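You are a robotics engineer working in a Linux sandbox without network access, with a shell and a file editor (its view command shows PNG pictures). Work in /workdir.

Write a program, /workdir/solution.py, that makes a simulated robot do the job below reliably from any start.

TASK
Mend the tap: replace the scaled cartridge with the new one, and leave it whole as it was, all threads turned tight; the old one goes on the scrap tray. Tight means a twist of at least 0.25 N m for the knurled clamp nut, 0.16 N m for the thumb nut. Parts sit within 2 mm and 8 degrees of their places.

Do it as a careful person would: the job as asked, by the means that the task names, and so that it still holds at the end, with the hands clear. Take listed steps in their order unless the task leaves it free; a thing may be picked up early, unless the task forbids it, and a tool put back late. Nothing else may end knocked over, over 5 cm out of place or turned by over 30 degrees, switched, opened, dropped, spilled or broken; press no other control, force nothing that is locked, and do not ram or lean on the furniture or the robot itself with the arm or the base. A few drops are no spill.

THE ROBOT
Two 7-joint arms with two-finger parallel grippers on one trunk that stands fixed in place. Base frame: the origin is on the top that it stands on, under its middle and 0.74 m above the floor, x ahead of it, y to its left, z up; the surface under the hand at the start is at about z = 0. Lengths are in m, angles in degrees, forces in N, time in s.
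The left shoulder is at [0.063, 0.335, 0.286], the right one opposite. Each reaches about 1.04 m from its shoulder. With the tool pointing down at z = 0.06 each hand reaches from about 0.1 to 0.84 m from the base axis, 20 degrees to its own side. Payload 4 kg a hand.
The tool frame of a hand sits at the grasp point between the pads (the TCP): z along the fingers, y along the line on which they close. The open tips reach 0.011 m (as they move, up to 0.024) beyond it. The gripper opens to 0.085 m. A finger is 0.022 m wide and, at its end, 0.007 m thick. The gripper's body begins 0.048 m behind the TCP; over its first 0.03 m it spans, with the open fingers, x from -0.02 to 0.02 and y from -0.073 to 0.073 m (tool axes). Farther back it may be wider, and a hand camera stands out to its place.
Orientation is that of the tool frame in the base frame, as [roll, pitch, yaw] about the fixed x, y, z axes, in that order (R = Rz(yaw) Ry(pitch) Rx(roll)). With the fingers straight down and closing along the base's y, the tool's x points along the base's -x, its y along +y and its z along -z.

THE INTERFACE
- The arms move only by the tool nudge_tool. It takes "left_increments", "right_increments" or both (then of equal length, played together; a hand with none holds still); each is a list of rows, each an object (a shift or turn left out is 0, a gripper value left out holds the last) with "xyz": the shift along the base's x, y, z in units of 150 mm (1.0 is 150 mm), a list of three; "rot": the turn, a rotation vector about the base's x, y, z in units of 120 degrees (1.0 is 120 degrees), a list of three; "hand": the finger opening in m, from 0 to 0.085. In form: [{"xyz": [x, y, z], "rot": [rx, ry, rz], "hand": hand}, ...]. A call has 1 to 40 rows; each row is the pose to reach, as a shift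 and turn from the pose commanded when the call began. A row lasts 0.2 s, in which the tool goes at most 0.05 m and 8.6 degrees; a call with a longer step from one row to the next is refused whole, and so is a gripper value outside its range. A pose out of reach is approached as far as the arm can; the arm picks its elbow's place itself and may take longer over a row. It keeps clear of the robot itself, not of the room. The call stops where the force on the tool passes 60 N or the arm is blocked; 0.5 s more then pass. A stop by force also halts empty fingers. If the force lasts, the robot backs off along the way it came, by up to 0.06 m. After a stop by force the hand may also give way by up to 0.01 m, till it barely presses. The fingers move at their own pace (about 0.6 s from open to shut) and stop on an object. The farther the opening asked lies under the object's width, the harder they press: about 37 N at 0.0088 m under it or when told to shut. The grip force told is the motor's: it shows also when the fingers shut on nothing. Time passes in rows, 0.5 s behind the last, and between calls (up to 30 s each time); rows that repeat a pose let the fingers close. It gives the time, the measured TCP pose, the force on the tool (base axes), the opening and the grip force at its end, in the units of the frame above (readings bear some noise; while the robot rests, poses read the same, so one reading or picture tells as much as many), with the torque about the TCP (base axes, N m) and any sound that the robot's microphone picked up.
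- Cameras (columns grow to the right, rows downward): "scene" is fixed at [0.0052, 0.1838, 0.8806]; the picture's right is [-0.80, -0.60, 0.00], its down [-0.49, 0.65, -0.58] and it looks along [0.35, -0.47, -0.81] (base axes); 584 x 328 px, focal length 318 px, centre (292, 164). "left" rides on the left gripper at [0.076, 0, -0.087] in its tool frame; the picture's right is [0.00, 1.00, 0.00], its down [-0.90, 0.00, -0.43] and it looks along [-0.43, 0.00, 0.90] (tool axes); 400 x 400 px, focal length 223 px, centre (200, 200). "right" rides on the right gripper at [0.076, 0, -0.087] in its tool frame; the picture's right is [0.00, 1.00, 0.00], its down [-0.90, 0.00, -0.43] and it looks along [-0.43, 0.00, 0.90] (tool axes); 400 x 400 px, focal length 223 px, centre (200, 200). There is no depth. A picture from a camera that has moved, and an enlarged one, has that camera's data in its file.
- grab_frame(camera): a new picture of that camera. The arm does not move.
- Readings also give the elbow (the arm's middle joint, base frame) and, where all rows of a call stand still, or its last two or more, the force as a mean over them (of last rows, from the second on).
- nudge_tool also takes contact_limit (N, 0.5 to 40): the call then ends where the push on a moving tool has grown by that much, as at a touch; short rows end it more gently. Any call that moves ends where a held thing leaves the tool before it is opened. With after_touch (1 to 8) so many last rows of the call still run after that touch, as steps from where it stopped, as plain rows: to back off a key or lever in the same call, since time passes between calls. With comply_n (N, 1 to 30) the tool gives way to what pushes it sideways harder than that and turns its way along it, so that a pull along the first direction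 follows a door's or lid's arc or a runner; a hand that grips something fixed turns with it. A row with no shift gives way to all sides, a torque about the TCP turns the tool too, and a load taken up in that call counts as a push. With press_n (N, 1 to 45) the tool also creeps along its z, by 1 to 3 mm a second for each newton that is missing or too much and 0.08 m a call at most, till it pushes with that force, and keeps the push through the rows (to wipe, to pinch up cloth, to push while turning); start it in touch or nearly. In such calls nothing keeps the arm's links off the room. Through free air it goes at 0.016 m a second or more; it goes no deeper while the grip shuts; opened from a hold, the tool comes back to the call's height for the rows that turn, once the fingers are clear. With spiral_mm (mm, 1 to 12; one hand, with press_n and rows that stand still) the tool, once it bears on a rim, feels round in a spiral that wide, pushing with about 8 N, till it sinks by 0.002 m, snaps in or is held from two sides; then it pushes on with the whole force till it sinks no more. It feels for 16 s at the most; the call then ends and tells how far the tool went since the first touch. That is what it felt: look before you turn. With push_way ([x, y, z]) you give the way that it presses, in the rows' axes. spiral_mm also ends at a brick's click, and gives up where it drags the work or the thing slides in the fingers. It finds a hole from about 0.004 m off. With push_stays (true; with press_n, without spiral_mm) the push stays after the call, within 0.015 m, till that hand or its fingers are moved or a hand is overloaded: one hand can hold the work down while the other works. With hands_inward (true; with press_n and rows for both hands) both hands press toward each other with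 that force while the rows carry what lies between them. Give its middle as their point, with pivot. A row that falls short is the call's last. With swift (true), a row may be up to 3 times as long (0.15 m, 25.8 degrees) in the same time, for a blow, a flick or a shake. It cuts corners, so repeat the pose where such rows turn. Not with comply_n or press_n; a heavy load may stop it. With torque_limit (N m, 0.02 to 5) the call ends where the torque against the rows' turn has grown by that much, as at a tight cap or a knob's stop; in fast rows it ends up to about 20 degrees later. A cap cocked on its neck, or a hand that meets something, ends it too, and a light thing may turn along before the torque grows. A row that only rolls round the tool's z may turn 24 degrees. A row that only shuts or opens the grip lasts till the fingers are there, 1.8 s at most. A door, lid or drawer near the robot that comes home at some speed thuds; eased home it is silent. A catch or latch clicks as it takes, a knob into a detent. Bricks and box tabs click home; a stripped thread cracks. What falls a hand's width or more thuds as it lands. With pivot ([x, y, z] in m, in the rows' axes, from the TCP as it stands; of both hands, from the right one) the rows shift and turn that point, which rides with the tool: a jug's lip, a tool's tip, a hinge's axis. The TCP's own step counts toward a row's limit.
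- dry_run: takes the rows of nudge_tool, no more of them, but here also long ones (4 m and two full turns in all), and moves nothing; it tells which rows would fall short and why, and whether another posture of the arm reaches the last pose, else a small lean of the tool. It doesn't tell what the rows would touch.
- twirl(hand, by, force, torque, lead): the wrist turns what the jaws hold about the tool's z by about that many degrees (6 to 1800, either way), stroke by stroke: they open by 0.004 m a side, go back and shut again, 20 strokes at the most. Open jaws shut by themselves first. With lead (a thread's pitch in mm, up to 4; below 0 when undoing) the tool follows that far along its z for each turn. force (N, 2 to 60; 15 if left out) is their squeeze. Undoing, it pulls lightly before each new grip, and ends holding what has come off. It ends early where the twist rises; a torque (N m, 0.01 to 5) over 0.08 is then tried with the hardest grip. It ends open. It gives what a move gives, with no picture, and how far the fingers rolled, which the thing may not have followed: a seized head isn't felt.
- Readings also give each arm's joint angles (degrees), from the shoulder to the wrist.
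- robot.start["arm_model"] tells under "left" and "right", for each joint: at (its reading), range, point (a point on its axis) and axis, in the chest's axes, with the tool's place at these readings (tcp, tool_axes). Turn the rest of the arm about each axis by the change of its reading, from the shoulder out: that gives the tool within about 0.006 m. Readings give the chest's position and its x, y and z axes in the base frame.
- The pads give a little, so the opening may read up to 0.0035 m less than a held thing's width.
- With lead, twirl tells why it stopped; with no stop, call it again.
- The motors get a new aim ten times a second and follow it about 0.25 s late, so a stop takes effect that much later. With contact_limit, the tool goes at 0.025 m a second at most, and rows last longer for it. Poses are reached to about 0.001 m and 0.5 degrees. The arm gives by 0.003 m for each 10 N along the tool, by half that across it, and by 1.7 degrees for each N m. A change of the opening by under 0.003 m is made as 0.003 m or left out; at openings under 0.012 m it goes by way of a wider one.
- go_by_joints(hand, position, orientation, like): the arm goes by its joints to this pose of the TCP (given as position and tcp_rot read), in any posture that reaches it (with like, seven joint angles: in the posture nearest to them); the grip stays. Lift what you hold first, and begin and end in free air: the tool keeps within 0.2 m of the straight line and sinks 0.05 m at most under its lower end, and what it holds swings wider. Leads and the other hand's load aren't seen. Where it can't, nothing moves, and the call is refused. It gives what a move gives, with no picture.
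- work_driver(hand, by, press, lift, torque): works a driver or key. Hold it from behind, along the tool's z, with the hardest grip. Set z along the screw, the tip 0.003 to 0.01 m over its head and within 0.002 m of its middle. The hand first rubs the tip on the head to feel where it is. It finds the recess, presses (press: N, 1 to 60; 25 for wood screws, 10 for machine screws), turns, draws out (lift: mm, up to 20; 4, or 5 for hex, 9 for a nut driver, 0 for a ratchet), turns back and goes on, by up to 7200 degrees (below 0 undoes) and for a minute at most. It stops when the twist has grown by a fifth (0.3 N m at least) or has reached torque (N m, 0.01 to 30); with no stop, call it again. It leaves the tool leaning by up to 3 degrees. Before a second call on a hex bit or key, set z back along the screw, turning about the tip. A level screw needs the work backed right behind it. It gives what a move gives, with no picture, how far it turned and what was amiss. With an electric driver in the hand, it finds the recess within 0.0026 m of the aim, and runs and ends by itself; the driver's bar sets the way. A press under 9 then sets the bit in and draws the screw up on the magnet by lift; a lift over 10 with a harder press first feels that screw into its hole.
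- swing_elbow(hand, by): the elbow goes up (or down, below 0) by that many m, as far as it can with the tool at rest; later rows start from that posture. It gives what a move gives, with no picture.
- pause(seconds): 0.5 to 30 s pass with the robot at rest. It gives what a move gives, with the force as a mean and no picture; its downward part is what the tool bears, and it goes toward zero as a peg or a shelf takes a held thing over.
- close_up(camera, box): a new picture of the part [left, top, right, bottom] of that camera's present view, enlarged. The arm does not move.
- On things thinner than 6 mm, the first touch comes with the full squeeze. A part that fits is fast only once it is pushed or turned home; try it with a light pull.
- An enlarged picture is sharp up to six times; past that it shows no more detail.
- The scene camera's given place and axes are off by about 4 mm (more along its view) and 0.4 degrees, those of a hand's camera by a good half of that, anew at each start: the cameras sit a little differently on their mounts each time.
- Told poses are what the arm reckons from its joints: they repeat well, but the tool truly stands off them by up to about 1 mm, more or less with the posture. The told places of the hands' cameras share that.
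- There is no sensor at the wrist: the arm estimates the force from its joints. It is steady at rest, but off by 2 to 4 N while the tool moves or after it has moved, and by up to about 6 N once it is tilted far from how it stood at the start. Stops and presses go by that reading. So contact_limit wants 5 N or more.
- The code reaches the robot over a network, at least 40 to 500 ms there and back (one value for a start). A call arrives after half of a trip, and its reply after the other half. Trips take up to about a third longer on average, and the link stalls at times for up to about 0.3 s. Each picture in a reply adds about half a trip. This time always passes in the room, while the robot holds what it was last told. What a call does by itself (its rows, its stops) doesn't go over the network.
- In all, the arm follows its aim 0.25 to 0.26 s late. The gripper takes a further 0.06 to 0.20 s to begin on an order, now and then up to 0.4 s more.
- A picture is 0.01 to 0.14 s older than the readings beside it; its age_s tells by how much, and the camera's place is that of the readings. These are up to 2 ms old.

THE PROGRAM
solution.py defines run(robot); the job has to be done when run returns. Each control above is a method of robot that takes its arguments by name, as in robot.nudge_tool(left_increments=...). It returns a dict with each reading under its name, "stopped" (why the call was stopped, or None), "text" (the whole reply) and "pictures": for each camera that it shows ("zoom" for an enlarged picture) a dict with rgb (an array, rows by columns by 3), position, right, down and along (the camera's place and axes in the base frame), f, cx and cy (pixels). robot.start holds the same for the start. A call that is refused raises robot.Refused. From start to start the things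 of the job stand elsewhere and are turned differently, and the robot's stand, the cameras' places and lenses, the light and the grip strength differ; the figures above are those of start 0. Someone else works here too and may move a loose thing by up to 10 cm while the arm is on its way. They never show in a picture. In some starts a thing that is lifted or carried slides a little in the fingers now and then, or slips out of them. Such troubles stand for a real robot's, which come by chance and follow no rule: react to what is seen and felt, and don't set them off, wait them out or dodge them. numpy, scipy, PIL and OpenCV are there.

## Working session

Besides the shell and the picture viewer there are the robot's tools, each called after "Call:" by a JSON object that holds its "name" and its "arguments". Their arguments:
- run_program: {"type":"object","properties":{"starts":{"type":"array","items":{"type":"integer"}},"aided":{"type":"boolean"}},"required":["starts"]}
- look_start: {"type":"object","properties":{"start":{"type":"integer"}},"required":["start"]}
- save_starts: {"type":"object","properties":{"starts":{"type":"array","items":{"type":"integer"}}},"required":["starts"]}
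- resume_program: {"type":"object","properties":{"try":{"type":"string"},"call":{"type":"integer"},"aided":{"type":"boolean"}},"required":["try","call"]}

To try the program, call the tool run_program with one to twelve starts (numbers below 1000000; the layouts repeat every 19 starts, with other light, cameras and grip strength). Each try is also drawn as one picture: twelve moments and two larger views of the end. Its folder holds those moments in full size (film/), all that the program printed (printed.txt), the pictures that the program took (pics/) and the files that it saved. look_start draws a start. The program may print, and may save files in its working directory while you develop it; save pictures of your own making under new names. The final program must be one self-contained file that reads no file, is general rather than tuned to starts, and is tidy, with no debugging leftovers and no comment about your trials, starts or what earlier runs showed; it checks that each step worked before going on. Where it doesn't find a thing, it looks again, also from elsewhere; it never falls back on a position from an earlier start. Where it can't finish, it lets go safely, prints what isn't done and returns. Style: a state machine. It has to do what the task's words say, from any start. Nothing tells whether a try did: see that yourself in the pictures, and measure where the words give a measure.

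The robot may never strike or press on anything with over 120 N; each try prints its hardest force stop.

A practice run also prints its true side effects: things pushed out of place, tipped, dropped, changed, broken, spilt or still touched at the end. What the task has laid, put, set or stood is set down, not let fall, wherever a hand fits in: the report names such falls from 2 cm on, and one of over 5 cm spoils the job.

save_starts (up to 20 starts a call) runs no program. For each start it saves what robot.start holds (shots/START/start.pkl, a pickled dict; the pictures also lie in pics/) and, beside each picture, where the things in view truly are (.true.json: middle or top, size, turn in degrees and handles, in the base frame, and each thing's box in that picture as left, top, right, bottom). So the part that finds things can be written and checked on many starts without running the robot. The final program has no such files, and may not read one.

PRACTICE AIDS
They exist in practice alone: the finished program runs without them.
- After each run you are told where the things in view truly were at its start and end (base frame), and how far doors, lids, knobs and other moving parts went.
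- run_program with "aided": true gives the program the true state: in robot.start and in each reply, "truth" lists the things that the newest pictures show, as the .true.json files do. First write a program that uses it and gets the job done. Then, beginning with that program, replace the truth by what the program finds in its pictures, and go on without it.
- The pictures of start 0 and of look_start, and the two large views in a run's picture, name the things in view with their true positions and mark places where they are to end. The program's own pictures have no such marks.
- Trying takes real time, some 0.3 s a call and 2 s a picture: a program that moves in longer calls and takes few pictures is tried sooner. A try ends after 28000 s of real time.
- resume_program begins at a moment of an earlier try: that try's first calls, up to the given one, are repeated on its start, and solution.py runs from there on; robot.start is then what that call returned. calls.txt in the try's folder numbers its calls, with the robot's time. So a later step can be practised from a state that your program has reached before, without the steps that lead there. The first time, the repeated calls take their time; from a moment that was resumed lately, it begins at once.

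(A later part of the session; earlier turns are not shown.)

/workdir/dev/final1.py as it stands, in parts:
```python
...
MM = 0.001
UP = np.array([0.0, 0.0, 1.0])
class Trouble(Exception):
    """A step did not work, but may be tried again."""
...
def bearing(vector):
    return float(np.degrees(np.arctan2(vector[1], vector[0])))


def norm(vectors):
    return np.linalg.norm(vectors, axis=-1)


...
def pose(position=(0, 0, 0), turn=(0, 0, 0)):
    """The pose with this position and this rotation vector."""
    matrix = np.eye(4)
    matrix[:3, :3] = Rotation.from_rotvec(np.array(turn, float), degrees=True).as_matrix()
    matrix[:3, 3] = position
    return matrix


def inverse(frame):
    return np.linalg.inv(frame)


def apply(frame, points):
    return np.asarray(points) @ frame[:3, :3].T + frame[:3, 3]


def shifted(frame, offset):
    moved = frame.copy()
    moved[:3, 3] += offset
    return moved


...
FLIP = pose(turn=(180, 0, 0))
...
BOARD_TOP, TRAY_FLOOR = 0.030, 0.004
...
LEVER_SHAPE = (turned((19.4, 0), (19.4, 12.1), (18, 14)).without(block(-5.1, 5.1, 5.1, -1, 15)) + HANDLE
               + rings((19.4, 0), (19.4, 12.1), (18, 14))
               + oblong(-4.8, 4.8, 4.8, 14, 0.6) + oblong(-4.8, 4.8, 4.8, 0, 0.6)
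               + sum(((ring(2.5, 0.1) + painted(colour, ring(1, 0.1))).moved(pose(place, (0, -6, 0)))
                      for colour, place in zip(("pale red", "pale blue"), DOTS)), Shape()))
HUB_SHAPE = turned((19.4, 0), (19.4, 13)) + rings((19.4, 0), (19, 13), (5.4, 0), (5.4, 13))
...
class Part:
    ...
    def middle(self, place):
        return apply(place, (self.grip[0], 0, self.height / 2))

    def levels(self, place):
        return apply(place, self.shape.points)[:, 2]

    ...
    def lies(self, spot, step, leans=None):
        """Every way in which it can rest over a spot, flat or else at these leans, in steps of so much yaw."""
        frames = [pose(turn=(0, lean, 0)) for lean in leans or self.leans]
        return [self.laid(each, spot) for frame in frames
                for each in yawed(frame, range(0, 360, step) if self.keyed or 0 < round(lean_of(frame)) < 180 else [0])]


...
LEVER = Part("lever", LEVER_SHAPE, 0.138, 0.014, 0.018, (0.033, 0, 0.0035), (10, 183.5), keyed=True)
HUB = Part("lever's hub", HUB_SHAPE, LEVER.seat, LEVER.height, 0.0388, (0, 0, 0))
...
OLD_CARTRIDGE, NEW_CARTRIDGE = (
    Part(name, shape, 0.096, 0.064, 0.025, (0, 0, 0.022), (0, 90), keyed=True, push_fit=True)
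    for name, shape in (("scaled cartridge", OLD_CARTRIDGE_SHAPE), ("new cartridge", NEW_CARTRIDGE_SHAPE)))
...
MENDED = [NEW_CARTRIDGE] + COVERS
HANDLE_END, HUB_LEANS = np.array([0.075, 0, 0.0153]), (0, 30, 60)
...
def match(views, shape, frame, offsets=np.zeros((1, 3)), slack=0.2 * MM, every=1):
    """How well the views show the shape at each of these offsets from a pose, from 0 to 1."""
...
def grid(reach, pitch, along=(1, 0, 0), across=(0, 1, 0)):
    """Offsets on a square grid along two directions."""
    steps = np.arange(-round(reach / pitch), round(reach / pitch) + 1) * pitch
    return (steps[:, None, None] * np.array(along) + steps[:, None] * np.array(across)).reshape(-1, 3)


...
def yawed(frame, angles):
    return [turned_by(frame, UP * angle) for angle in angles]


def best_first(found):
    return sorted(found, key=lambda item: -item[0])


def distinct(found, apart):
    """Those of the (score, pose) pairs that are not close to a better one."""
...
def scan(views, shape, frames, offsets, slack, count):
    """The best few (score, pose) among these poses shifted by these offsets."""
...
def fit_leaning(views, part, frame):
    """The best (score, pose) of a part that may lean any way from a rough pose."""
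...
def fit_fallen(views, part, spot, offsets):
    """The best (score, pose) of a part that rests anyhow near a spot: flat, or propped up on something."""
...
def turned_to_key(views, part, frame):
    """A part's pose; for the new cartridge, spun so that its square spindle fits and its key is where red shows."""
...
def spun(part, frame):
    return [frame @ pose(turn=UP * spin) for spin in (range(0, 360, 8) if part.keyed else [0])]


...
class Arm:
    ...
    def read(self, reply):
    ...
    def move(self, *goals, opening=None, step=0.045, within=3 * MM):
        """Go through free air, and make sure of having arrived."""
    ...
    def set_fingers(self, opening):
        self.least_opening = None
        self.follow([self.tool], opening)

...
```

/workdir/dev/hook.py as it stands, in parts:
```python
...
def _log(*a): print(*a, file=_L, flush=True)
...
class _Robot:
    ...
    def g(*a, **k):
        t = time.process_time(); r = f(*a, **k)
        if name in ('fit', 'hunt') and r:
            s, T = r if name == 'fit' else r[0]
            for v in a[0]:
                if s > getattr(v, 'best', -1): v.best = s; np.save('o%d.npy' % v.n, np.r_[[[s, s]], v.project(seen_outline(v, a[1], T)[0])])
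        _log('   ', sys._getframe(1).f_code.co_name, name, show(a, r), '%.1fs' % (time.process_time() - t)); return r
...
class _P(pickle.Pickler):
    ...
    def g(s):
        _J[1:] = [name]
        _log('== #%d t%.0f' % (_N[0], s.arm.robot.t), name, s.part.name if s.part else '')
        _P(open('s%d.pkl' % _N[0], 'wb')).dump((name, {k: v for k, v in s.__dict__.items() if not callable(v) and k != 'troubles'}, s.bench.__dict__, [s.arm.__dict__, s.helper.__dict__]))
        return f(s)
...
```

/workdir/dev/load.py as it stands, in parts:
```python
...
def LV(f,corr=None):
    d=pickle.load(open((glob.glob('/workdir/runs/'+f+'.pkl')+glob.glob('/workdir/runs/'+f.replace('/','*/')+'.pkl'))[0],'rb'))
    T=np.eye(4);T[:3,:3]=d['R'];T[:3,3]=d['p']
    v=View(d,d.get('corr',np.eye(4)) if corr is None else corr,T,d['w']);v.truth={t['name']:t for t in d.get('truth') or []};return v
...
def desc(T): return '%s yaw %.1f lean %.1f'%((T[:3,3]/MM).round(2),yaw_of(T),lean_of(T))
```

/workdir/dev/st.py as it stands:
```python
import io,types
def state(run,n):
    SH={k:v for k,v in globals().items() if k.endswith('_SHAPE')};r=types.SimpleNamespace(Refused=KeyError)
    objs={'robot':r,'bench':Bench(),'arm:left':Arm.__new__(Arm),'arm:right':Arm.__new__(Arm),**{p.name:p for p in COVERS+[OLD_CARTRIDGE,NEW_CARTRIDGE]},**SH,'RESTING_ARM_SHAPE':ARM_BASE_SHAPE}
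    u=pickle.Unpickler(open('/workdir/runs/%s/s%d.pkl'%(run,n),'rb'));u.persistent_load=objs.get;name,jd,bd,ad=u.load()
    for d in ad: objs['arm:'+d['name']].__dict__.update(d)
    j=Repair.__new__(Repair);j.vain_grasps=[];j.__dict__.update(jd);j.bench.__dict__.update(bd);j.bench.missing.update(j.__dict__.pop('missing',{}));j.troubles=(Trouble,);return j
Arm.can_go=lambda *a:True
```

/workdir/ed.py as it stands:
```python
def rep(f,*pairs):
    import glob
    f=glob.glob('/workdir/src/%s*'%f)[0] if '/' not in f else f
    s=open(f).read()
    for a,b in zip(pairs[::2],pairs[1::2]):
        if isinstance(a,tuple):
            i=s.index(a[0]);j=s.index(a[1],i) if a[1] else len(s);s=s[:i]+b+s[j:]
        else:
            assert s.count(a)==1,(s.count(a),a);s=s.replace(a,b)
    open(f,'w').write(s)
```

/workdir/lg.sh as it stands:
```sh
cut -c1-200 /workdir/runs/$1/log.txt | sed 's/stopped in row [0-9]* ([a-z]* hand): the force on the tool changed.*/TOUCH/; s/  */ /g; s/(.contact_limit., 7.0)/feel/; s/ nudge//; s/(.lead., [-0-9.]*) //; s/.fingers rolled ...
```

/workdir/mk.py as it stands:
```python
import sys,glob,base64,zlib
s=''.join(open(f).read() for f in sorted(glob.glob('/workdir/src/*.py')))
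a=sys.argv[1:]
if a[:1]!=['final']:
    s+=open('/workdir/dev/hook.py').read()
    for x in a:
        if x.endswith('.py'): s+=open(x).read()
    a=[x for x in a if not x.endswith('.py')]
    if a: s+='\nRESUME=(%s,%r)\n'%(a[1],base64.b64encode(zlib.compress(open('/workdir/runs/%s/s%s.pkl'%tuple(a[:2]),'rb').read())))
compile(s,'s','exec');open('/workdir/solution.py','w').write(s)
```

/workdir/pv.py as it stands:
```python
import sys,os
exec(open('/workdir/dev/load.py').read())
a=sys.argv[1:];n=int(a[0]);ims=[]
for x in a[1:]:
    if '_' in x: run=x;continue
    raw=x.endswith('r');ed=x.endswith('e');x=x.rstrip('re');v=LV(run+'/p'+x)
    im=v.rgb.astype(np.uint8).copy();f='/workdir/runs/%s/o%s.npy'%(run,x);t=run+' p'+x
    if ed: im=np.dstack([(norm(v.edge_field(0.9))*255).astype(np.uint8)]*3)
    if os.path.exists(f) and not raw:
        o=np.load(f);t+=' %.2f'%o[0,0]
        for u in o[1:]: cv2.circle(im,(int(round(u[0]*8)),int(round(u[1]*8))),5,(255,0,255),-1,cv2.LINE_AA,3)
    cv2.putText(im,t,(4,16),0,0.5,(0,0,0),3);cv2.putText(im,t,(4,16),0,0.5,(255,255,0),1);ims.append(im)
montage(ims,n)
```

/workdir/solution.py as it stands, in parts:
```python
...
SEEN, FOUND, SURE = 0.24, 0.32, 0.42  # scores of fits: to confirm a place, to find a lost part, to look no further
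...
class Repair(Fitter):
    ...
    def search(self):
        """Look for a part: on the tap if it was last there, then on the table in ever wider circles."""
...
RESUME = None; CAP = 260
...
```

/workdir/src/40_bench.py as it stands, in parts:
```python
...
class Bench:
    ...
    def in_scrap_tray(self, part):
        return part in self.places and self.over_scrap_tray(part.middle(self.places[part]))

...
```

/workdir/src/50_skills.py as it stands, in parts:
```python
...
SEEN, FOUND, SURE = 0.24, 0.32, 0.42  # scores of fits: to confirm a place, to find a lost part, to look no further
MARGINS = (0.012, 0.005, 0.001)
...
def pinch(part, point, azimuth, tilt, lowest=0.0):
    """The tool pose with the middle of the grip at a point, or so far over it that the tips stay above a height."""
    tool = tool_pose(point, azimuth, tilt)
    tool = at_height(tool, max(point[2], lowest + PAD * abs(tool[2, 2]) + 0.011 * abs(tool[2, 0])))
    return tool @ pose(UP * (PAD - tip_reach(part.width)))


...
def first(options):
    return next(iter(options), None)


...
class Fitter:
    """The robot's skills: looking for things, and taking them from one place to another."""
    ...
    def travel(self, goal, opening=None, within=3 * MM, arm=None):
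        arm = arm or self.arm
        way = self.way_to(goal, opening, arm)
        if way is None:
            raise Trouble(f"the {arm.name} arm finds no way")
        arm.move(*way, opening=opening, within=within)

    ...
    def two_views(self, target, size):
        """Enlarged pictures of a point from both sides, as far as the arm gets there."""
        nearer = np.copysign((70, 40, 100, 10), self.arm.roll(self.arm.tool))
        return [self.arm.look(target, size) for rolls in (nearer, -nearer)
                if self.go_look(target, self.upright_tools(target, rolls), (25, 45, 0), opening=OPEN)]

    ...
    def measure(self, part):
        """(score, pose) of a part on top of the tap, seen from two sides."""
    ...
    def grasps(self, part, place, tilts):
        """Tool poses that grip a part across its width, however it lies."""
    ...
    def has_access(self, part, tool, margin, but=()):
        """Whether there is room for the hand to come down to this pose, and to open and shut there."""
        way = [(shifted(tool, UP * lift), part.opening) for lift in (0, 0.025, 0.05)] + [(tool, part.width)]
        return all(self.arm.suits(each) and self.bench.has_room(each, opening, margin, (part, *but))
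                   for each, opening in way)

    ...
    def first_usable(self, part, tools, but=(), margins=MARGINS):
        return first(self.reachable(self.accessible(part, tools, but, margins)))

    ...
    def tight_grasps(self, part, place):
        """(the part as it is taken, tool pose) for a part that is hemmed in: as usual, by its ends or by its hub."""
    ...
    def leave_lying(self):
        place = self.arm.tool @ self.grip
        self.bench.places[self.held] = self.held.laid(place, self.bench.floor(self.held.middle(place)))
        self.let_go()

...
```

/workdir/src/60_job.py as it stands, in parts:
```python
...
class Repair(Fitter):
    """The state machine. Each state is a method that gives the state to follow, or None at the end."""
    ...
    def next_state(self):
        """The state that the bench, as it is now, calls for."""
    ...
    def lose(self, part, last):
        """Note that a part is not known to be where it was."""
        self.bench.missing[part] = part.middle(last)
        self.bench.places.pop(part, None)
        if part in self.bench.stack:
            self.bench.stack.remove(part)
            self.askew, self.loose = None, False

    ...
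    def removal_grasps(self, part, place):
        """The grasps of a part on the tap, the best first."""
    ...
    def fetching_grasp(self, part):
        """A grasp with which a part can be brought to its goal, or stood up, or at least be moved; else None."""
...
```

View /workdir/v/a.png

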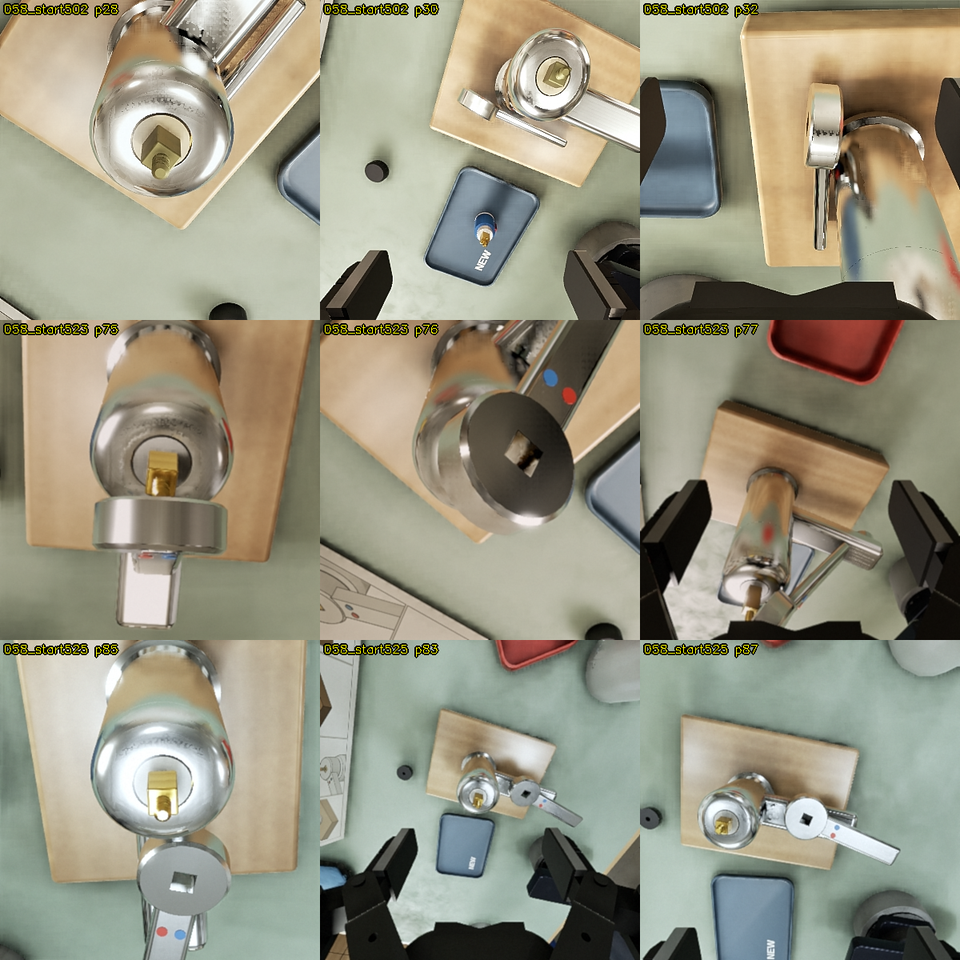

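```bash
cd /workdir && cp -r src dev/src_bak5 && python - <<'E'
from ed import rep
rep('22',('def fit_fallen_lever(','def turned_to_key('),'''def levers_by_hub(views, spot, offsets, count):
    """(score, pose) of the lever, begun from so many likely poses of its hub at these offsets from a spot."""
    hubs = scan(views, HUB_SHAPE, HUB.lies(spot, 30, HUB_LEANS), offsets, 2 * MM, 15 * count)
    for _, rough in distinct(hubs, 0.015)[:count]:
        hub = fit_leaning(views, HUB, rough)[1]
        for side in (hub, hub @ pose(UP * HUB.height, (180, 0, 0))):
            yield fit_leaning(views, LEVER, scan(views, LEVER_SHAPE, spun(LEVER, side), grid(0, MM), 2 * MM, 1)[0][1])


def likeliest_lever(views, found):
    """The best of these (score, pose), given that any strip looks like the handle, and like the hub on its edge."""
    return best_first((min(score, 2 * match(views, HUB_SHAPE, frame)[0]) * (0.7 if on_edge(frame) else 1), frame)
                      for score, frame in found)[0]


def fit_fallen_lever(views, spot, offsets):
    """The best (score, pose) of a lever that rests anyhow near a spot."""
    space = np.vstack([grid(0.06, 4 * MM) + UP * raised for raised in np.arange(0, 0.045, 6 * MM)])
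    found = [(score, frame) for score, frame in levers_by_hub(views, spot * (1, 1, 0), space, 2)
             if -4 * MM < LEVER.levels(frame).min() < BOARD_TOP + 6 * MM]
    return likeliest_lever(views, [fit_fallen(views, LEVER, spot, offsets), *found])


def fit_perched_lever(views, tap):
    """The best (score, pose) of a lever that lies on the tap's spout or hangs from its spindle."""
    space = np.array(list(product(range(-28, 120, 4), range(-24, 25, 4), range(72, 165, 6)))) * MM
    return likeliest_lever(views, levers_by_hub(views, tap[:3, 3], space @ tap[:3, :3].T, 4))


''')
rep('00','''def yaw_of(frame):''','''def on_edge(frame):
    return abs(frame[2, 1]) > 0.7


def yaw_of(frame):''')
rep('60','''            on_tap = self.measure(part)
''','''            on_tap = self.measure(part)
            if part is LEVER and on_tap[0] < SURE:
                perched = fit_perched_lever(self.two_views(apply(bench.tap, (0.05, 0, 0.12)), 0.22), bench.tap)
                on_tap = best_first([on_tap, perched])[0]
''','''        if part is LEVER:
            return self.grasps(part, place, (-10, 0, 10, -20, 20))
''','''        if part is LEVER:
            tools = self.grasps(part, place, (-10, 0, 10, -20, 20))
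            if place[2, 0] < -0.5:  # it hangs by its hub
                tools = [pinch(part, apply(place, HANDLE_MIDDLE), bearing(place[:, 0]) + 90 + 90 * sense, sense * tilt)
                         for sense, tilt in product((1, -1), (20, 30, 10, 0))]
            return [tool for tool in tools if self.has_access(part, shifted(tool, UP * 0.015), MARGINS[1])]
''','''        self.unchecked = []  #''','''        self.fallen = set()  # the parts that have slipped out of the fingers and not been picked up since
        self.unchecked = []  #''',
'''        wanted = first(MENDED[len(stack):]) if bench.in_scrap_tray(OLD_CARTRIDGE) else OLD_CARTRIDGE
''','''        set_down = OLD_CARTRIDGE not in self.fallen or self.visits["fetch", OLD_CARTRIDGE] > 3
        wanted = first(MENDED[len(stack):]) if set_down and bench.in_scrap_tray(OLD_CARTRIDGE) else OLD_CARTRIDGE
''','''            self.lose(self.held, arm.tool @ self.grip)
''','''            self.lose(self.held, arm.tool @ self.grip)
            self.fallen.add(self.held)
''','''        self.regrip = False
        self.leave_lying()
''','''        self.regrip = False
        self.fallen.discard(part)
        self.leave_lying()
''','and not been picked up since','and not been put down since')
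rep('10','HANDLE_END, HUB_LEANS = np.array([0.075, 0, 0.0153]), (0, 30, 60)','HANDLE_MIDDLE, HANDLE_END, HUB_LEANS = (0.06, 0, 0.012), (0.075, 0, 0.0153), (0, 30, 60)')
E
grep -n HANDLE_END src/*.py | cut -c1-60; cat > /tmp/b.py <<'E'
exec(open('/workdir/dev/load.py').read());exec(open('/workdir/dev/st.py').read())
import time
for run,n,ps in (('058_start523',500,(75,76)),('058_start523',500,(76,77)),('058_start525',478,(85,87)),('058_start525',478,(85,86)),('058_start502',134,(28,30)),('058_start502',134,(28,29))):
    j=state(run,n);vs=[LV('%s/p%d'%(run,p)) for p in ps];t=time.time();s,T=fit_perched_lever(vs,j.bench.tap)
    j.bench.missing.clear();j.bench.stack.append(LEVER);g=j.first_usable(LEVER,j.removal_grasps(LEVER,T),['tap'])
    print(run,ps,'%.2f'%s,desc(T),(apply(T,(.037,0,.011))*1000).round(),'%.0fs'%(time.time()-t),g is not None and desc(g@FLIP))
E
python /tmp/b.py
```

```text
src/10_models.py:233:HANDLE_MIDDLE, HANDLE_END, HUB_LEANS = 
src/50_skills.py:283:        point = apply(place, HANDLE_END
058_start523 (75, 76) 0.45 [252.96 -90.72 154.85] yaw -178.8 lean 56.5 [223. -91. 130.] 8s [206.98 -91.41 127.61] yaw 0.6 lean 10.0
058_start523 (76, 77) 0.46 [253.22 -90.35 152.96] yaw -178.6 lean 54.9 [223. -91. 129.] 7s [206.06 -91.45 126.92] yaw 1.3 lean 10.0
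058_start525 (85, 87) 0.25 [ 207.67 -132.5   115.96] yaw 38.8 lean 125.5 [ 194. -120.   82.] 8s False
058_start525 (85, 86) 0.20 [ 208.16 -139.86  133.82] yaw 151.9 lean 145.8 [ 180. -156.  112.] 9s [ 154.14 -174.05  112.53] yaw 38.9 lean 10.0
058_start502 (28, 30) 0.33 [ 204.91 -139.64  135.87] yaw 131.9 lean 163.0 [ 169. -136.  121.] 9s [ 135.13 -134.07  128.51] yaw -1.2 lean 10.0
058_start502 (28, 29) 0.27 [ 208.79 -137.88  133.66] yaw 83.6 lean 172.8 [ 173. -139.  119.] 8s [ 138.49 -140.36  127.41] yaw 3.0 lean 10.0
```

```bash
cd /workdir && python - <<'E'
from ed import rep
rep('22',('    space = np.array(list(product(range(-28','def turned_to_key('),'''    def clear_of_dome(points):
        return (norm(points[..., :2]) > 0.032) | (points[..., 2] > LEVER.seat)

    space = np.array(list(product(range(-28, 120, 4), range(-24, 25, 4), range(72, 165, 6)))) * MM
    found = levers_by_hub(views, tap[:3, 3], space[clear_of_dome(space)] @ tap[:3, :3].T, 4)
    return likeliest_lever(views, [(score * clear_of_dome(HUB.middle(inverse(tap) @ frame)), frame)
                                   for score, frame in found])


''')
E
cat >> /tmp/b.py <<'E'
j=state('058_start525',478);vs=[LV('058_start525/p%d'%p) for p in (85,86,87)]
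print([ (round(s,2),desc(T)) for s,T in [fit_leaning(vs,LEVER,pose((.148,-.144,.088),UP*167)@pose(turn=(0,5,0)))]])
E
python /tmp/b.py
```

```text
058_start523 (75, 76) 0.48 [252.94 -90.68 154.57] yaw -178.7 lean 55.7 [223. -91. 130.] 8s [206.38 -91.62 127.91] yaw 1.0 lean 10.0
058_start523 (76, 77) 0.31 [ 219.72 -104.34  102.98] yaw -160.4 lean 134.8 [189. -94.  82.] 7s False
058_start525 (85, 87) 0.51 [ 149.72 -145.06   87.82] yaw 167.0 lean 5.9 [ 113. -136.   95.] 8s [ 119.41 -137.9   113.89] yaw -12.9 lean 10.0
058_start525 (85, 86) 0.46 [ 149.95 -145.15   88.12] yaw 163.6 lean 6.1 [ 114. -134.   95.] 8s [ 120.1  -136.14  114.07] yaw -16.4 lean 10.0
058_start502 (28, 30) 0.25 [ 166.7  -124.22  130.55] yaw 161.5 lean 92.6 [ 132. -136.  142.] 8s [  98.41 -140.54  169.73] yaw 0.9 lean 10.0
058_start502 (28, 29) 0.25 [ 166.94 -131.5   133.32] yaw 109.3 lean 82.4 [ 156. -117.   99.] 7s False
[(0.51, '[ 149.96 -145.11   88.15] yaw 166.9 lean 6.0')]
```

```bash
cd /workdir && python - <<'E'
from ed import rep
rep('60','                on_tap = best_first([on_tap, perched])[0]\n','                on_tap = perched if perched[0] > max(on_tap[0], FOUND) else on_tap\n')
E
grep '==' runs/058_start533/log.txt | grep 'search scaled' | head -1
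cat > mkm.py <<'E'
import sys,os,re,base64,zlib
a=sys.argv[1:];os.system('python mk.py '+' '.join(x for x in a if x.endswith('.py')));a=[x for x in a if not x.endswith('.py')];R=[]
for run,n in zip(a[::2],a[1::2]):
    t=float(re.search(r'== #%s t(\d+)'%n,open('runs/%s/log.txt'%run).read())[1])
    R.append((int(n),base64.b64encode(zlib.compress(open('runs/%s/s%s.pkl'%(run,n),'rb').read())),t))
open('solution.py','a').write('\nRESUMES=%r\n_run=run\ndef run(robot):\n    global RESUME\n    RESUME=min(RESUMES,key=lambda r:abs(r[2]-robot.start["t"]));_run(robot)\n'%R)
E
cat > dev/r2.py <<'E'

CAP = 150
def setup(j):
    j.fallen = set(j.bench.missing)
E
n=$(grep '==' runs/058_start533/log.txt | grep 'search scaled' | head -1 | sed 's/== #//; s/ .*//'); python mkm.py dev/r2.py 058_start523 500 058_start525 478 058_start533 $n
```

```text
== #286 t509 search scaled cartridge
```

Call:
{"name": "resume_program", "arguments": {"try": "058_start523", "call": 500}}

```text
start 523: the program ran to its end; ended at 1265 s after 151 calls; force stops 0; side effects: none; picture: runs/059_start523/film.png
truly, at the start (base frame, m): new cartridge middle [0.221, 0.058, 0.036], turned -89.0 degrees; tap lever middle [0.221, -0.09, 0.149], turned -90.0 degrees; dome cover middle [0.258, -0.09, 0.12], turned -90.0 degrees; thumb nut middle [0.258, -0.09, 0.159], turned -90.0 degrees; scrap tray middle [0.261, -0.284, 0.014], turned -87.0 degrees; mixer tap leaflet middle [0.511, -0.103, 0.133], turned -81.0 degrees; yellow whale t-shirt middle [0.554, -0.497, 0.033], its own corners (two of the hem, then the upper outer ends) [[0.643, -0.462, 0.013], [0.56, -0.457, 0.002], [0.477, -0.429, 0.004], [0.59, -0.589, 0.001]], the middle of its top edge [0.473, -0.535, 0.006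], 21% lying open; spare mixer tap middle [0.241, -0.09, 0.058], turned -90.0 degrees; folded blue t-shirt middle [0.544, 0.294, 0.03], turned 91.0 degrees
truly, at the end (base frame, m): new cartridge middle [0.256, -0.09, 0.128], turned -92.0 degrees; tap lever middle [0.223, -0.092, 0.13], turned -88.0 degrees; dome cover middle [0.258, -0.09, 0.12], turned 84.0 degrees; thumb nut middle [0.338, 0.097, 0.007], turned -155.0 degrees; scaled cartridge middle [0.263, -0.284, 0.036], turned 101.0 degrees; scrap tray middle [0.261, -0.284, 0.014], turned -87.0 degrees; blue spares tray middle [0.222, 0.078, 0.006], turned -88.0 degrees; spare mixer tap middle [0.241, -0.09, 0.058], turned -90.0 degrees; mixer tap leaflet middle [0.511, -0.103, 0.133], turned -81.0 degrees; folded blue t-shirt middle [0.544, 0.294, 0.03], turned 91.0 degrees
#608 search (lever): it was not found
practice cap
```

Call:
{"name": "resume_program", "arguments": {"try": "058_start525", "call": 478}}

```text
start 525: the program ran to its end; ended at 1171 s after 151 calls; force stops 0; side effects: none; picture: runs/060_start525/film.png
truly, at the start (base frame, m): new cartridge middle [0.188, 0.022, 0.036], turned -83.0 degrees; tap lever middle [0.17, -0.14, 0.149], turned -90.0 degrees; dome cover middle [0.208, -0.14, 0.12], turned -90.0 degrees; thumb nut middle [0.208, -0.14, 0.159], turned -90.0 degrees; scrap tray middle [0.208, -0.353, 0.014], turned 126.0 degrees; yellow whale t-shirt middle [0.504, -0.547, 0.033], its own corners (two of the hem, then the upper outer ends) [[0.592, -0.512, 0.013], [0.51, -0.507, 0.002], [0.427, -0.479, 0.004], [0.539, -0.639, 0.001]], the middle of its top edge [0.423, -0.585, 0.006], 21% lying open; mixer tap leaflet middle [0.51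, -0.129, 0.133], turned -95.0 degrees; folded blue t-shirt middle [0.494, 0.244, 0.03], turned 91.0 degrees; folded grey t-shirt middle [0.498, 0.251, 0.01], turned 89.0 degrees; spare mixer tap middle [0.19, -0.14, 0.058], turned -90.0 degrees
truly, at the end (base frame, m): tap lever middle [0.171, -0.139, 0.149], turned -91.0 degrees; dome cover middle [0.208, -0.139, 0.12], turned 90.0 degrees; thumb nut middle [0.208, -0.139, 0.159], turned -70.0 degrees; scaled cartridge middle [0.208, -0.352, 0.036], turned -155.0 degrees; scrap tray middle [0.208, -0.353, 0.014], turned 126.0 degrees; folded blue t-shirt middle [0.494, 0.244, 0.03], turned 91.0 degrees; folded grey t-shirt middle [0.498, 0.251, 0.01], turned 89.0 degrees
practice cap
```

```bash
cd /workdir && grep -v 'dry\|check_tap' runs/059_start523/log.txt | head -21 | cut -c5-80 | sed 's/fit_leaning fit//'; grep '==\|!!' runs/060_start525/log.txt | cut -d' ' -f2,4- | tr '\n' ';'; python pv.py 2 059_start523 5r 6r
```

```text
500 t0 search lever
measure fit p[3, 4] 0.07 [264.2 -89.8 141.2] y-179.7 l3.8 1.1s
 p[3, 4] 0.14 [255.  -94.5 121.8] y179.4 l15.8 1.4s
 p[3, 4] 0.23 [ 256.7 -113.8  226.9] y-82.6 l120.2 1.3s
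 p[3, 4] 0.30 [ 255.1 -115.   226. ] y-98.5 l114.2 1.3s
 p[3, 4] 0.29 [ 258.4 -117.8  222.6] y-75.4 l118.3 1.3s
 p[5, 6] 0.27 [203.6 -96.1  97.8] y101.6 l80.7 0.1s
 p[5, 6] 0.29 [205.8 -94.4 100. ] y-55.7 l73.9 0.4s
 p[5, 6] 0.20 [197.1 -86.4 104.1] y137.8 l98.2 0.4s
 p[5, 6] 0.29 [170.3 -93.1  76.7] y83.7 l72.9 0.1s
 p[5, 6] 0.18 [168.2 -95.4  73.5] y19.5 l101.7 0.4s
 p[5, 6] 0.15 [171.7 -88.9  68.6] y103.3 l101.8 0.4s
 p[5, 6] 0.26 [168.7 -93.4  74.9] y83.6 l76.4 0.1s
 p[5, 6] 0.16 [169.1 -93.9  75.5] y30.3 l77.0 0.4s
 p[5, 6] 0.26 [170.1 -85.3  78.7] y-2.8 l109.9 0.4s
 p[5, 6] 0.29 [261.6 -88.3 142.5] y-178.3 l19.1 0.0s
 p[5, 6] 0.14 [259.4 -91.3 146.9] y-58.3 l28.1 0.4s
 p[5, 6] 0.23 [264.6 -89.6 152.9] y-160.0 l154.5 0.4s
likely_spots hunt p[7] 0.06 [ 86.8 -37.6  15.1] y120.5 l176.5 1.9s
 p[8, 9] 0.29 [214.1 -22.1  -6. ] y88.6 l92.9 0.1s
 p[8, 9] 0.24 [218.3 -22.1  -5.6] y-73.1 l93.1 0.4s
#478 search lever;#494 take_off lever;#504 set_on lever;#519 fasten lever;#525 fetch thumb nut;#535 set_on thumb nut;#535 put_down thumb nut;#548 fetch thumb nut;#558 set_on thumb nut;#558 put_down thumb nut;#570 fetch thumb nut;#584 set_on thumb nut;#599 fasten thumb nut;#621 inspect ;
```

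View /workdir/v/a.png

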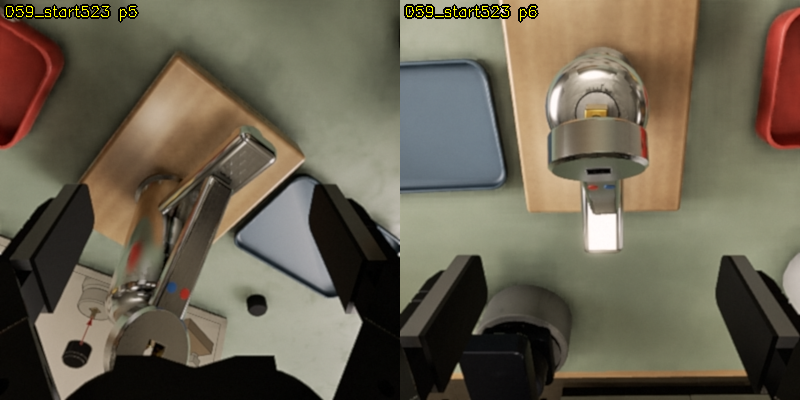

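```bash
cd /workdir && python - <<'E'
from ed import rep
rep('22','''    found = levers_by_hub(views, tap[:3, 3], space[clear_of_dome(space)] @ tap[:3, :3].T, 4)
''','''    offsets = space[clear_of_dome(space)] @ tap[:3, :3].T
    frames = [frame @ pose(turn=(0, droop, 0)) for frame in yawed(tap, (-8, 0, 8)) for droop in range(5, 66, 10)]
    found = [fit_leaning(views, LEVER, frame) for _, frame in scan(views, LEVER_SHAPE, frames, offsets, 2 * MM, 3)]
    found += levers_by_hub(views, tap[:3, 3], offsets, 3)
''')
s=open('/tmp/b.py').read();s=s[:s.index("j=state('058_start525',478);vs")]
s=s.replace("(('058_start523',500,(75,76)),","(('059_start523',500,(5,6)),('060_start525',478,(5,6)),('058_start523',500,(75,76)),")
open('/tmp/b.py','w').write(s)
E
python /tmp/b.py; grep -m3 'fit_leaning' runs/060_start525/log.txt | tail -1; cat > /tmp/c.py <<'E'
exec(open('/workdir/dev/load.py').read());exec(open('/workdir/dev/st.py').read())
import re
L=open('runs/058_start533/log.txt').read();n=int(re.search(r'search scaled cartridge.*?== #(\d+)',L,re.S)[1])
j=state('058_start533',n);j.fallen={OLD_CARTRIDGE};print(j.next_state().__name__,j.part.name,desc(j.bench.places[OLD_CARTRIDGE]))
g=j.fetching_grasp(OLD_CARTRIDGE);print(g is not None and desc(g@FLIP),first(j.tight_grasps(OLD_CARTRIDGE,j.bench.places[OLD_CARTRIDGE])) is not None)
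E
python /tmp/c.py
```

```text
059_start523 (5, 6) 0.42 [250.91 -90.75 149.68] yaw -178.8 lean 55.7 [221. -91. 125.] 12s [204.32 -91.57 123.05] yaw 0.8 lean 10.0
060_start525 (5, 6) 0.46 [ 150.99 -143.73   88.87] yaw 166.2 lean 13.2 [ 114. -136.   95.] 8s [ 120.12 -138.03  114.05] yaw -14.5 lean 10.0
058_start523 (75, 76) 0.48 [252.93 -90.68 154.57] yaw -178.7 lean 55.7 [223. -91. 130.] 12s [206.35 -91.65 127.94] yaw 1.0 lean 10.0
058_start523 (76, 77) 0.46 [253.24 -90.29 152.7 ] yaw -178.5 lean 54.7 [223. -91. 129.] 10s [205.94 -91.55 126.83] yaw 1.5 lean 10.0
058_start525 (85, 87) 0.51 [ 149.72 -145.06   87.82] yaw 167.0 lean 5.9 [ 113. -136.   95.] 12s [ 119.41 -137.9   113.89] yaw -12.9 lean 10.0
058_start525 (85, 86) 0.46 [ 149.95 -145.13   88.1 ] yaw 163.7 lean 6.2 [ 114. -134.   95.] 11s [ 120.08 -136.17  114.03] yaw -16.3 lean 10.0
058_start502 (28, 30) 0.25 [ 166.7  -124.22  130.55] yaw 161.5 lean 92.6 [ 132. -136.  142.] 11s [  98.41 -140.54  169.73] yaw 0.9 lean 10.0
058_start502 (28, 29) 0.19 [ 168.72 -134.32  137.36] yaw -133.7 lean 92.6 [ 145. -142.  108.] 10s [ 130.2  -141.15  106.71] yaw -7.8 lean 0.0
    fit_leaning fit p[3, 4] 0.25 [ 192.8 -162.6  205.1] y110.8 l149.6 1.5s
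search thumb nut [ 176.46 -203.15   17.65] yaw -135.1 lean 90.0
False True
```

```bash
cd /workdir && cat > dev/drop4.py <<'E'

def setup(j):
    rng = np.random.default_rng(int(np.asarray(j.arm.whole_picture['rgb']).sum()))
    todo = [LEVER, OLD_CARTRIDGE]
    td = Fitter.touch_down
    def t(s, tool):
        if s.held in todo:
            todo.remove(s.held)
            if s.held is LEVER: s.arm.move(shifted(s.arm.tool, s.bench.tap[:3, 0] * rng.uniform(0.008, 0.05) + UP * 0.005))
            else: s.travel(shifted(tool, np.r_[rng.uniform(-0.015, 0.015, 2), 0.07]))
            s.arm.set_fingers(s.held.width + 0.012); _log('DROP', s.held.name); raise Trouble('forced slip')
        return td(s, tool)
    Fitter.touch_down = t
    ns = Repair.next_state
    def n(s):
        r = ns(s); assert not (r.__name__ == 'fetch' and s.part is NEW_CARTRIDGE) and _N[0] < 600 and s.failures['search', LEVER] < 1; return r
    Repair.next_state = n
E
python mk.py dev/drop4.py
```

```text
(no output)
```

Call:
{"name": "run_program", "arguments": {"starts": [560,562,565,568,572,574], "aided": true}}

```text
start 560: the program ran to its end; ended at 1152 s after 607 calls; force stops 0; side effects: old cartridge is still touched; picture: runs/061_start560/film.png
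truly, at the start (base frame, m): new cartridge middle [0.247, 0.058, 0.036], turned -87.0 degrees; tap lever middle [0.221, -0.09, 0.149], turned -90.0 degrees; dome cover middle [0.258, -0.09, 0.12], turned -90.0 degrees; thumb nut middle [0.258, -0.09, 0.159], turned -90.0 degrees; scrap tray middle [0.199, -0.277, 0.014], turned 126.0 degrees; mixer tap leaflet middle [0.565, -0.096, 0.133], turned -91.0 degrees; yellow whale t-shirt middle [0.554, -0.497, 0.033], its own corners (two of the hem, then the upper outer ends) [[0.643, -0.462, 0.013], [0.56, -0.457, 0.002], [0.477, -0.429, 0.004], [0.59, -0.589, 0.001]], the middle of its top edge [0.473, -0.535, 0.006], 21% lying open; spare mixer tap middle [0.241, -0.09, 0.058], turned -90.0 degrees; blue spares tray middle [0.247, 0.078, 0.006], turned -87.0 degrees
truly, at the end (base frame, m): new cartridge middle [0.247, 0.058, 0.036], turned -87.0 degrees; tap lever middle [0.386, 0.153, 0.007], turned -119.0 degrees; dome cover middle [0.4, -0.09, 0.018], turned 58.0 degrees; thumb nut middle [0.39, 0.04, 0.007], turned 174.0 degrees; scaled cartridge middle [0.186, -0.27, 0.055], turned 131.0 degrees; scrap tray middle [0.196, -0.278, 0.014], turned 126.0 degrees; spare mixer tap middle [0.241, -0.09, 0.058], turned -90.0 degrees; blue spares tray middle [0.247, 0.078, 0.006], turned -87.0 degrees; mixer tap leaflet middle [0.565, -0.096, 0.133], turned -91.0 degrees; yellow whale t-shirt middle [0.554, -0.497, 0.033], its own corners (two of the hem, then the upper outer ends) [[0.643, -0.462, 0.013], [0.56, -0.457, 0.002], [0.477, -0.429, 0.004], [0.59, -0.589, 0.001]], the middle of its top edge [0.473, -0.535, 0.006], 21% lying open
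#132 put_down (lever): forced slip
#433 put_down (scaled cartridge): forced slip
#518 search (scaled cartridge): it was not found
practice cap

start 562: the program ran to its end; ended at 789 s after 455 calls; force stops 0; side effects: none; picture: runs/061_start562/film.png
truly, at the start (base frame, m): new cartridge middle [0.218, -0.03, 0.036], turned -90.0 degrees; tap lever middle [0.221, -0.19, 0.149], turned -90.0 degrees; dome cover middle [0.258, -0.19, 0.12], turned -90.0 degrees; thumb nut middle [0.258, -0.19, 0.159], turned -90.0 degrees; scrap tray middle [0.201, -0.442, 0.014], turned -39.0 degrees; mixer tap leaflet middle [0.521, -0.176, 0.133], turned -106.0 degrees; yellow whale t-shirt middle [0.554, -0.597, 0.033], its own corners (two of the hem, then the upper outer ends) [[0.643, -0.562, 0.013], [0.56, -0.557, 0.002], [0.477, -0.529, 0.004], [0.59, -0.689, 0.001]], the middle of its top edge [0.473, -0.635, 0.006], 21% lying open; folded blue t-shirt middle [0.544, 0.194, 0.03], turned 91.0 degrees
truly, at the end (base frame, m): new cartridge middle [0.217, -0.03, 0.036], turned -90.0 degrees; tap lever middle [0.367, 0.073, 0.007], turned -131.0 degrees; knurled clamp nut middle [0.356, 0.195, 0.013], turned -46.0 degrees; dome cover middle [0.385, -0.094, 0.018], turned -53.0 degrees; thumb nut middle [0.37, -0.025, 0.007], turned 48.0 degrees; scaled cartridge middle [0.202, -0.443, 0.036], turned 89.0 degrees; scrap tray middle [0.201, -0.442, 0.014], turned -39.0 degrees; mixer tap leaflet middle [0.521, -0.176, 0.133], turned -106.0 degrees; spare mixer tap middle [0.241, -0.19, 0.058], turned -90.0 degrees; blue spares tray middle [0.218, -0.01, 0.006], turned -91.0 degrees
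#132 put_down (lever): forced slip
#301 put_down (scaled cartridge): forced slip
practice cap

start 565: the program ran to its end; ended at 831 s after 439 calls; force stops 0; side effects: none; picture: runs/061_start565/film.png
truly, at the start (base frame, m): new cartridge middle [0.218, 0.07, 0.036], turned -90.0 degrees; tap lever middle [0.22, -0.09, 0.149], turned -90.0 degrees; dome cover middle [0.258, -0.09, 0.12], turned -90.0 degrees; thumb nut middle [0.258, -0.09, 0.159], turned -90.0 degrees; scrap tray middle [0.206, -0.341, 0.014], turned 83.0 degrees; mixer tap leaflet middle [0.507, -0.074, 0.133], turned -101.0 degrees; yellow whale t-shirt middle [0.554, -0.497, 0.033], its own corners (two of the hem, then the upper outer ends) [[0.642, -0.462, 0.013], [0.56, -0.457, 0.002], [0.477, -0.429, 0.004], [0.589, -0.589, 0.001]], the middle of its top edge [0.473, -0.535, 0.006], 21% lying open; spare mixer tap middle [0.24, -0.09, 0.058], turned -90.0 degrees
truly, at the end (base frame, m): new cartridge middle [0.218, 0.07, 0.036], turned -90.0 degrees; tap lever middle [0.362, 0.168, 0.007], turned -120.0 degrees; dome cover middle [0.356, 0.285, 0.018], turned -34.0 degrees; thumb nut middle [0.356, 0.065, 0.007], turned 53.0 degrees; scaled cartridge middle [0.213, -0.341, 0.036], turned 62.0 degrees; scrap tray middle [0.212, -0.34, 0.014], turned 81.0 degrees; mixer tap leaflet middle [0.507, -0.074, 0.133], turned -101.0 degrees; spare mixer tap middle [0.241, -0.089, 0.058], turned -90.0 degrees
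#136 put_down (lever): forced slip
#315 put_down (scaled cartridge): forced slip
practice cap

start 568: the program ran to its end; ended at 915 s after 441 calls; force stops 0; side effects: none; picture: runs/061_start568/film.png
truly, at the start (base frame, m): new cartridge middle [0.183, 0.069, 0.036], turned -82.0 degrees; tap lever middle [0.171, -0.09, 0.149], turned -90.0 degrees; dome cover middle [0.208, -0.09, 0.12], turned -90.0 degrees; thumb nut middle [0.208, -0.09, 0.159], turned -90.0 degrees; scrap tray middle [0.202, -0.311, 0.014], turned -81.0 degrees; mixer tap leaflet middle [0.495, -0.153, 0.133], turned -88.0 degrees; yellow whale t-shirt middle [0.504, -0.497, 0.033], its own corners (two of the hem, then the upper outer ends) [[0.593, -0.462, 0.013], [0.51, -0.457, 0.002], [0.427, -0.429, 0.004], [0.54, -0.589, 0.001]], the middle of its top edge [0.423, -0.535, 0.006], 21% lying open; folded blue t-shirt middle [0.494, 0.294, 0.03], turned 91.0 degrees; folded grey t-shirt middle [0.498, 0.302, 0.01], turned 89.0 degrees
truly, at the end (base frame, m): new cartridge middle [0.183, 0.069, 0.036], turned -82.0 degrees; tap lever middle [0.321, 0.048, 0.007], turned 172.0 degrees; knurled clamp nut middle [0.406, 0.13, 0.013], turned -131.0 degrees; dome cover middle [0.34, -0.061, 0.018], turned -74.0 degrees; thumb nut middle [0.325, 0.12, 0.007], turned -180.0 degrees; scaled cartridge middle [0.204, -0.311, 0.036], turned 108.0 degrees; scrap tray middle [0.202, -0.311, 0.014], turned -81.0 degrees; mixer tap leaflet middle [0.495, -0.153, 0.133], turned -88.0 degrees; spare mixer tap middle [0.19, -0.089, 0.058], turned -89.0 degrees
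#128 put_down (lever): forced slip
#379 put_down (scaled cartridge): forced slip
practice cap

start 572: the program ran to its end; ended at 779 s after 451 calls; force stops 0; side effects: none; picture: runs/061_start572/film.png
truly, at the start (base frame, m): new cartridge middle [0.419, 0.3, 0.036], turned -136.0 degrees; tap lever middle [0.304, 0.205, 0.149], turned -135.0 degrees; dome cover middle [0.331, 0.178, 0.12], turned -135.0 degrees; thumb nut middle [0.331, 0.178, 0.159], turned -135.0 degrees; scrap tray middle [0.161, 0.115, 0.014], turned -86.0 degrees; mixer tap leaflet middle [0.499, -0.013, 0.133], turned -136.0 degrees; spare mixer tap middle [0.319, 0.191, 0.058], turned -135.0 degrees; blue spares tray middle [0.434, 0.313, 0.006], turned -136.0 degrees
truly, at the end (base frame, m): new cartridge middle [0.419, 0.3, 0.036], turned -136.0 degrees; tap lever middle [0.208, -0.049, 0.007], turned -26.0 degrees; knurled clamp nut middle [0.2, 0.32, 0.013], turned -121.0 degrees; dome cover middle [0.134, -0.025, 0.018], turned 62.0 degrees; thumb nut middle [0.271, 0.022, 0.007], turned 11.0 degrees; scaled cartridge middle [0.178, 0.118, 0.015], turned 85.0 degrees; scrap tray middle [0.164, 0.114, 0.014], turned -85.0 degrees; spare mixer tap middle [0.319, 0.189, 0.058], turned -136.0 degrees; mixer tap leaflet middle [0.499, -0.013, 0.133], turned -136.0 degrees; blue spares tray middle [0.434, 0.313, 0.006], turned -136.0 degrees
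#113 put_down (thumb nut): it slipped out of the fingers
#211 put_down (lever): forced slip
#388 put_down (scaled cartridge): forced slip
practice cap

start 574: the program ran to its end; ended at 1017 s after 539 calls; force stops 0; side effects: scrap tray was pushed out of place; picture: runs/061_start574/film.png
truly, at the start (base frame, m): new cartridge middle [0.237, 0.369, 0.036], turned -90.0 degrees; tap lever middle [0.22, 0.21, 0.149], turned -90.0 degrees; dome cover middle [0.258, 0.21, 0.12], turned -90.0 degrees; thumb nut middle [0.258, 0.21, 0.159], turned -90.0 degrees; scrap tray middle [0.182, 0.011, 0.014], turned -161.0 degrees; mixer tap leaflet middle [0.563, 0.219, 0.133], turned -84.0 degrees; folded blue t-shirt middle [0.543, 0.594, 0.03], turned 91.0 degrees; yellow whale t-shirt middle [0.554, -0.197, 0.033], its own corners (two of the hem, then the upper outer ends) [[0.643, -0.162, 0.013], [0.56, -0.157, 0.002], [0.477, -0.129, 0.004], [0.59, -0.289, 0.001]], the middle of its top edge [0.473, -0.235, 0.006], 21% lying open; blue spares tray middle [0.238, 0.389, 0.006], turned -90.0 degrees; folded grey t-shirt middle [0.548, 0.602, 0.01], turned 89.0 degrees
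truly, at the end (base frame, m): new cartridge middle [0.237, 0.369, 0.036], turned -90.0 degrees; tap lever middle [0.115, 0.15, 0.007], turned -161.0 degrees; knurled clamp nut middle [0.34, -0.05, 0.013], turned -113.0 degrees; dome cover middle [0.4, 0.105, 0.018], turned 112.0 degrees; thumb nut middle [0.345, 0.044, 0.007], turned 125.0 degrees; scaled cartridge middle [0.461, -0.012, 0.036], turned -5.0 degrees; scrap tray middle [0.462, -0.011, 0.014], turned -162.0 degrees; mixer tap leaflet middle [0.581, 0.227, 0.133], turned -79.0 degrees; spare mixer tap middle [0.24, 0.21, 0.058], turned -90.0 degrees; blue spares tray middle [0.238, 0.389, 0.006], turned -90.0 degrees
#128 put_down (lever): forced slip
#315 put_down (scaled cartridge): forced slip
#388 search (scaled cartridge): it was not found
practice cap
```

```bash
cd /workdir; for r in 574 560; do sh lg.sh 061_start$r | awk '/DROP scaled/{f=1} f' | cut -c1-110 | grep -v 'turned_to\|review\|dry\|check_place' | awk '/== .*(fetch|pull_out|drag_out)/ && !p{print l; p=1} p && !/fit_leaning/{print} {l=$0}' | head -11; echo; done
```

```text
 fit_leaning fit p[60, 61] 0.50 [162.8 14.9 15.6] y56.5 l75.9 0.5s
== #340 t675 fetch scaled cartridge
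== #340 t675 pull_out scaled cartridge
 #347 r feel [133.9 25.8 32.8] F [-0.2 -1.1 -0.1] M0.05 w76.6 
 #348 r [133.6 26. 33.4] F [ 0.6 -1.1 -0.4] M-0.06 w64.7 
 #353 r feel [415.4 5.9 33.5] F [1.1 0. 1.5] M0.07 w64.4 TOUCH
== #355 t717 search scaled cartridge
 likely_spots hunt p[62] 0.28 [445. -5.7 15.7] y163.3 l90.0 2.0s
 fit_fallen hunt p[63, 64] 0.07 [388.8 7.1 15.7] y1.7 l90.0 1.2s
 fit_fallen fit p[63, 64] 0.06 [388.9 7.1 15.9] y1.6 l90.0 0.4s
 likely_spots hunt p[65] 0.10 [333.4 46.1 -1. ] y-76.3 l0.0 1.9s

 fit_leaning fit p[105, 106] 0.49 [ 135.5 -262.6 16.9] y78.1 l90.2 0.5s
== #552 t1026 fetch scaled cartridge
== #552 t1026 pull_out scaled cartridge
== #552 t1026 drag_out scaled cartridge
 #556 l feel [ 164.3 -247.5 52.2] F [0.3 0.2 1.7] M-0.18 w0.0 TOUCH
 #557 l ('press_n', 7.0) [ 196.4 -282.2 34.4] F [ 0.7 -1.2 1.1] M-0.16 w0.0 
== #558 t1044 search scaled cartridge
 likely_spots hunt p[107] 0.28 [ 144.9 -274.8 19.7] y36.5 l90.0 2.1s
 fit_fallen hunt p[108, 109] 0.23 [ 144.2 -273.8 19.7] y35.9 l90.0 1.3s
 fit_fallen fit p[108, 109] 0.30 [ 144.3 -273.9 19.2] y100.2 l90.0 0.5s
== #567 t1059 fetch scaled cartridge
```

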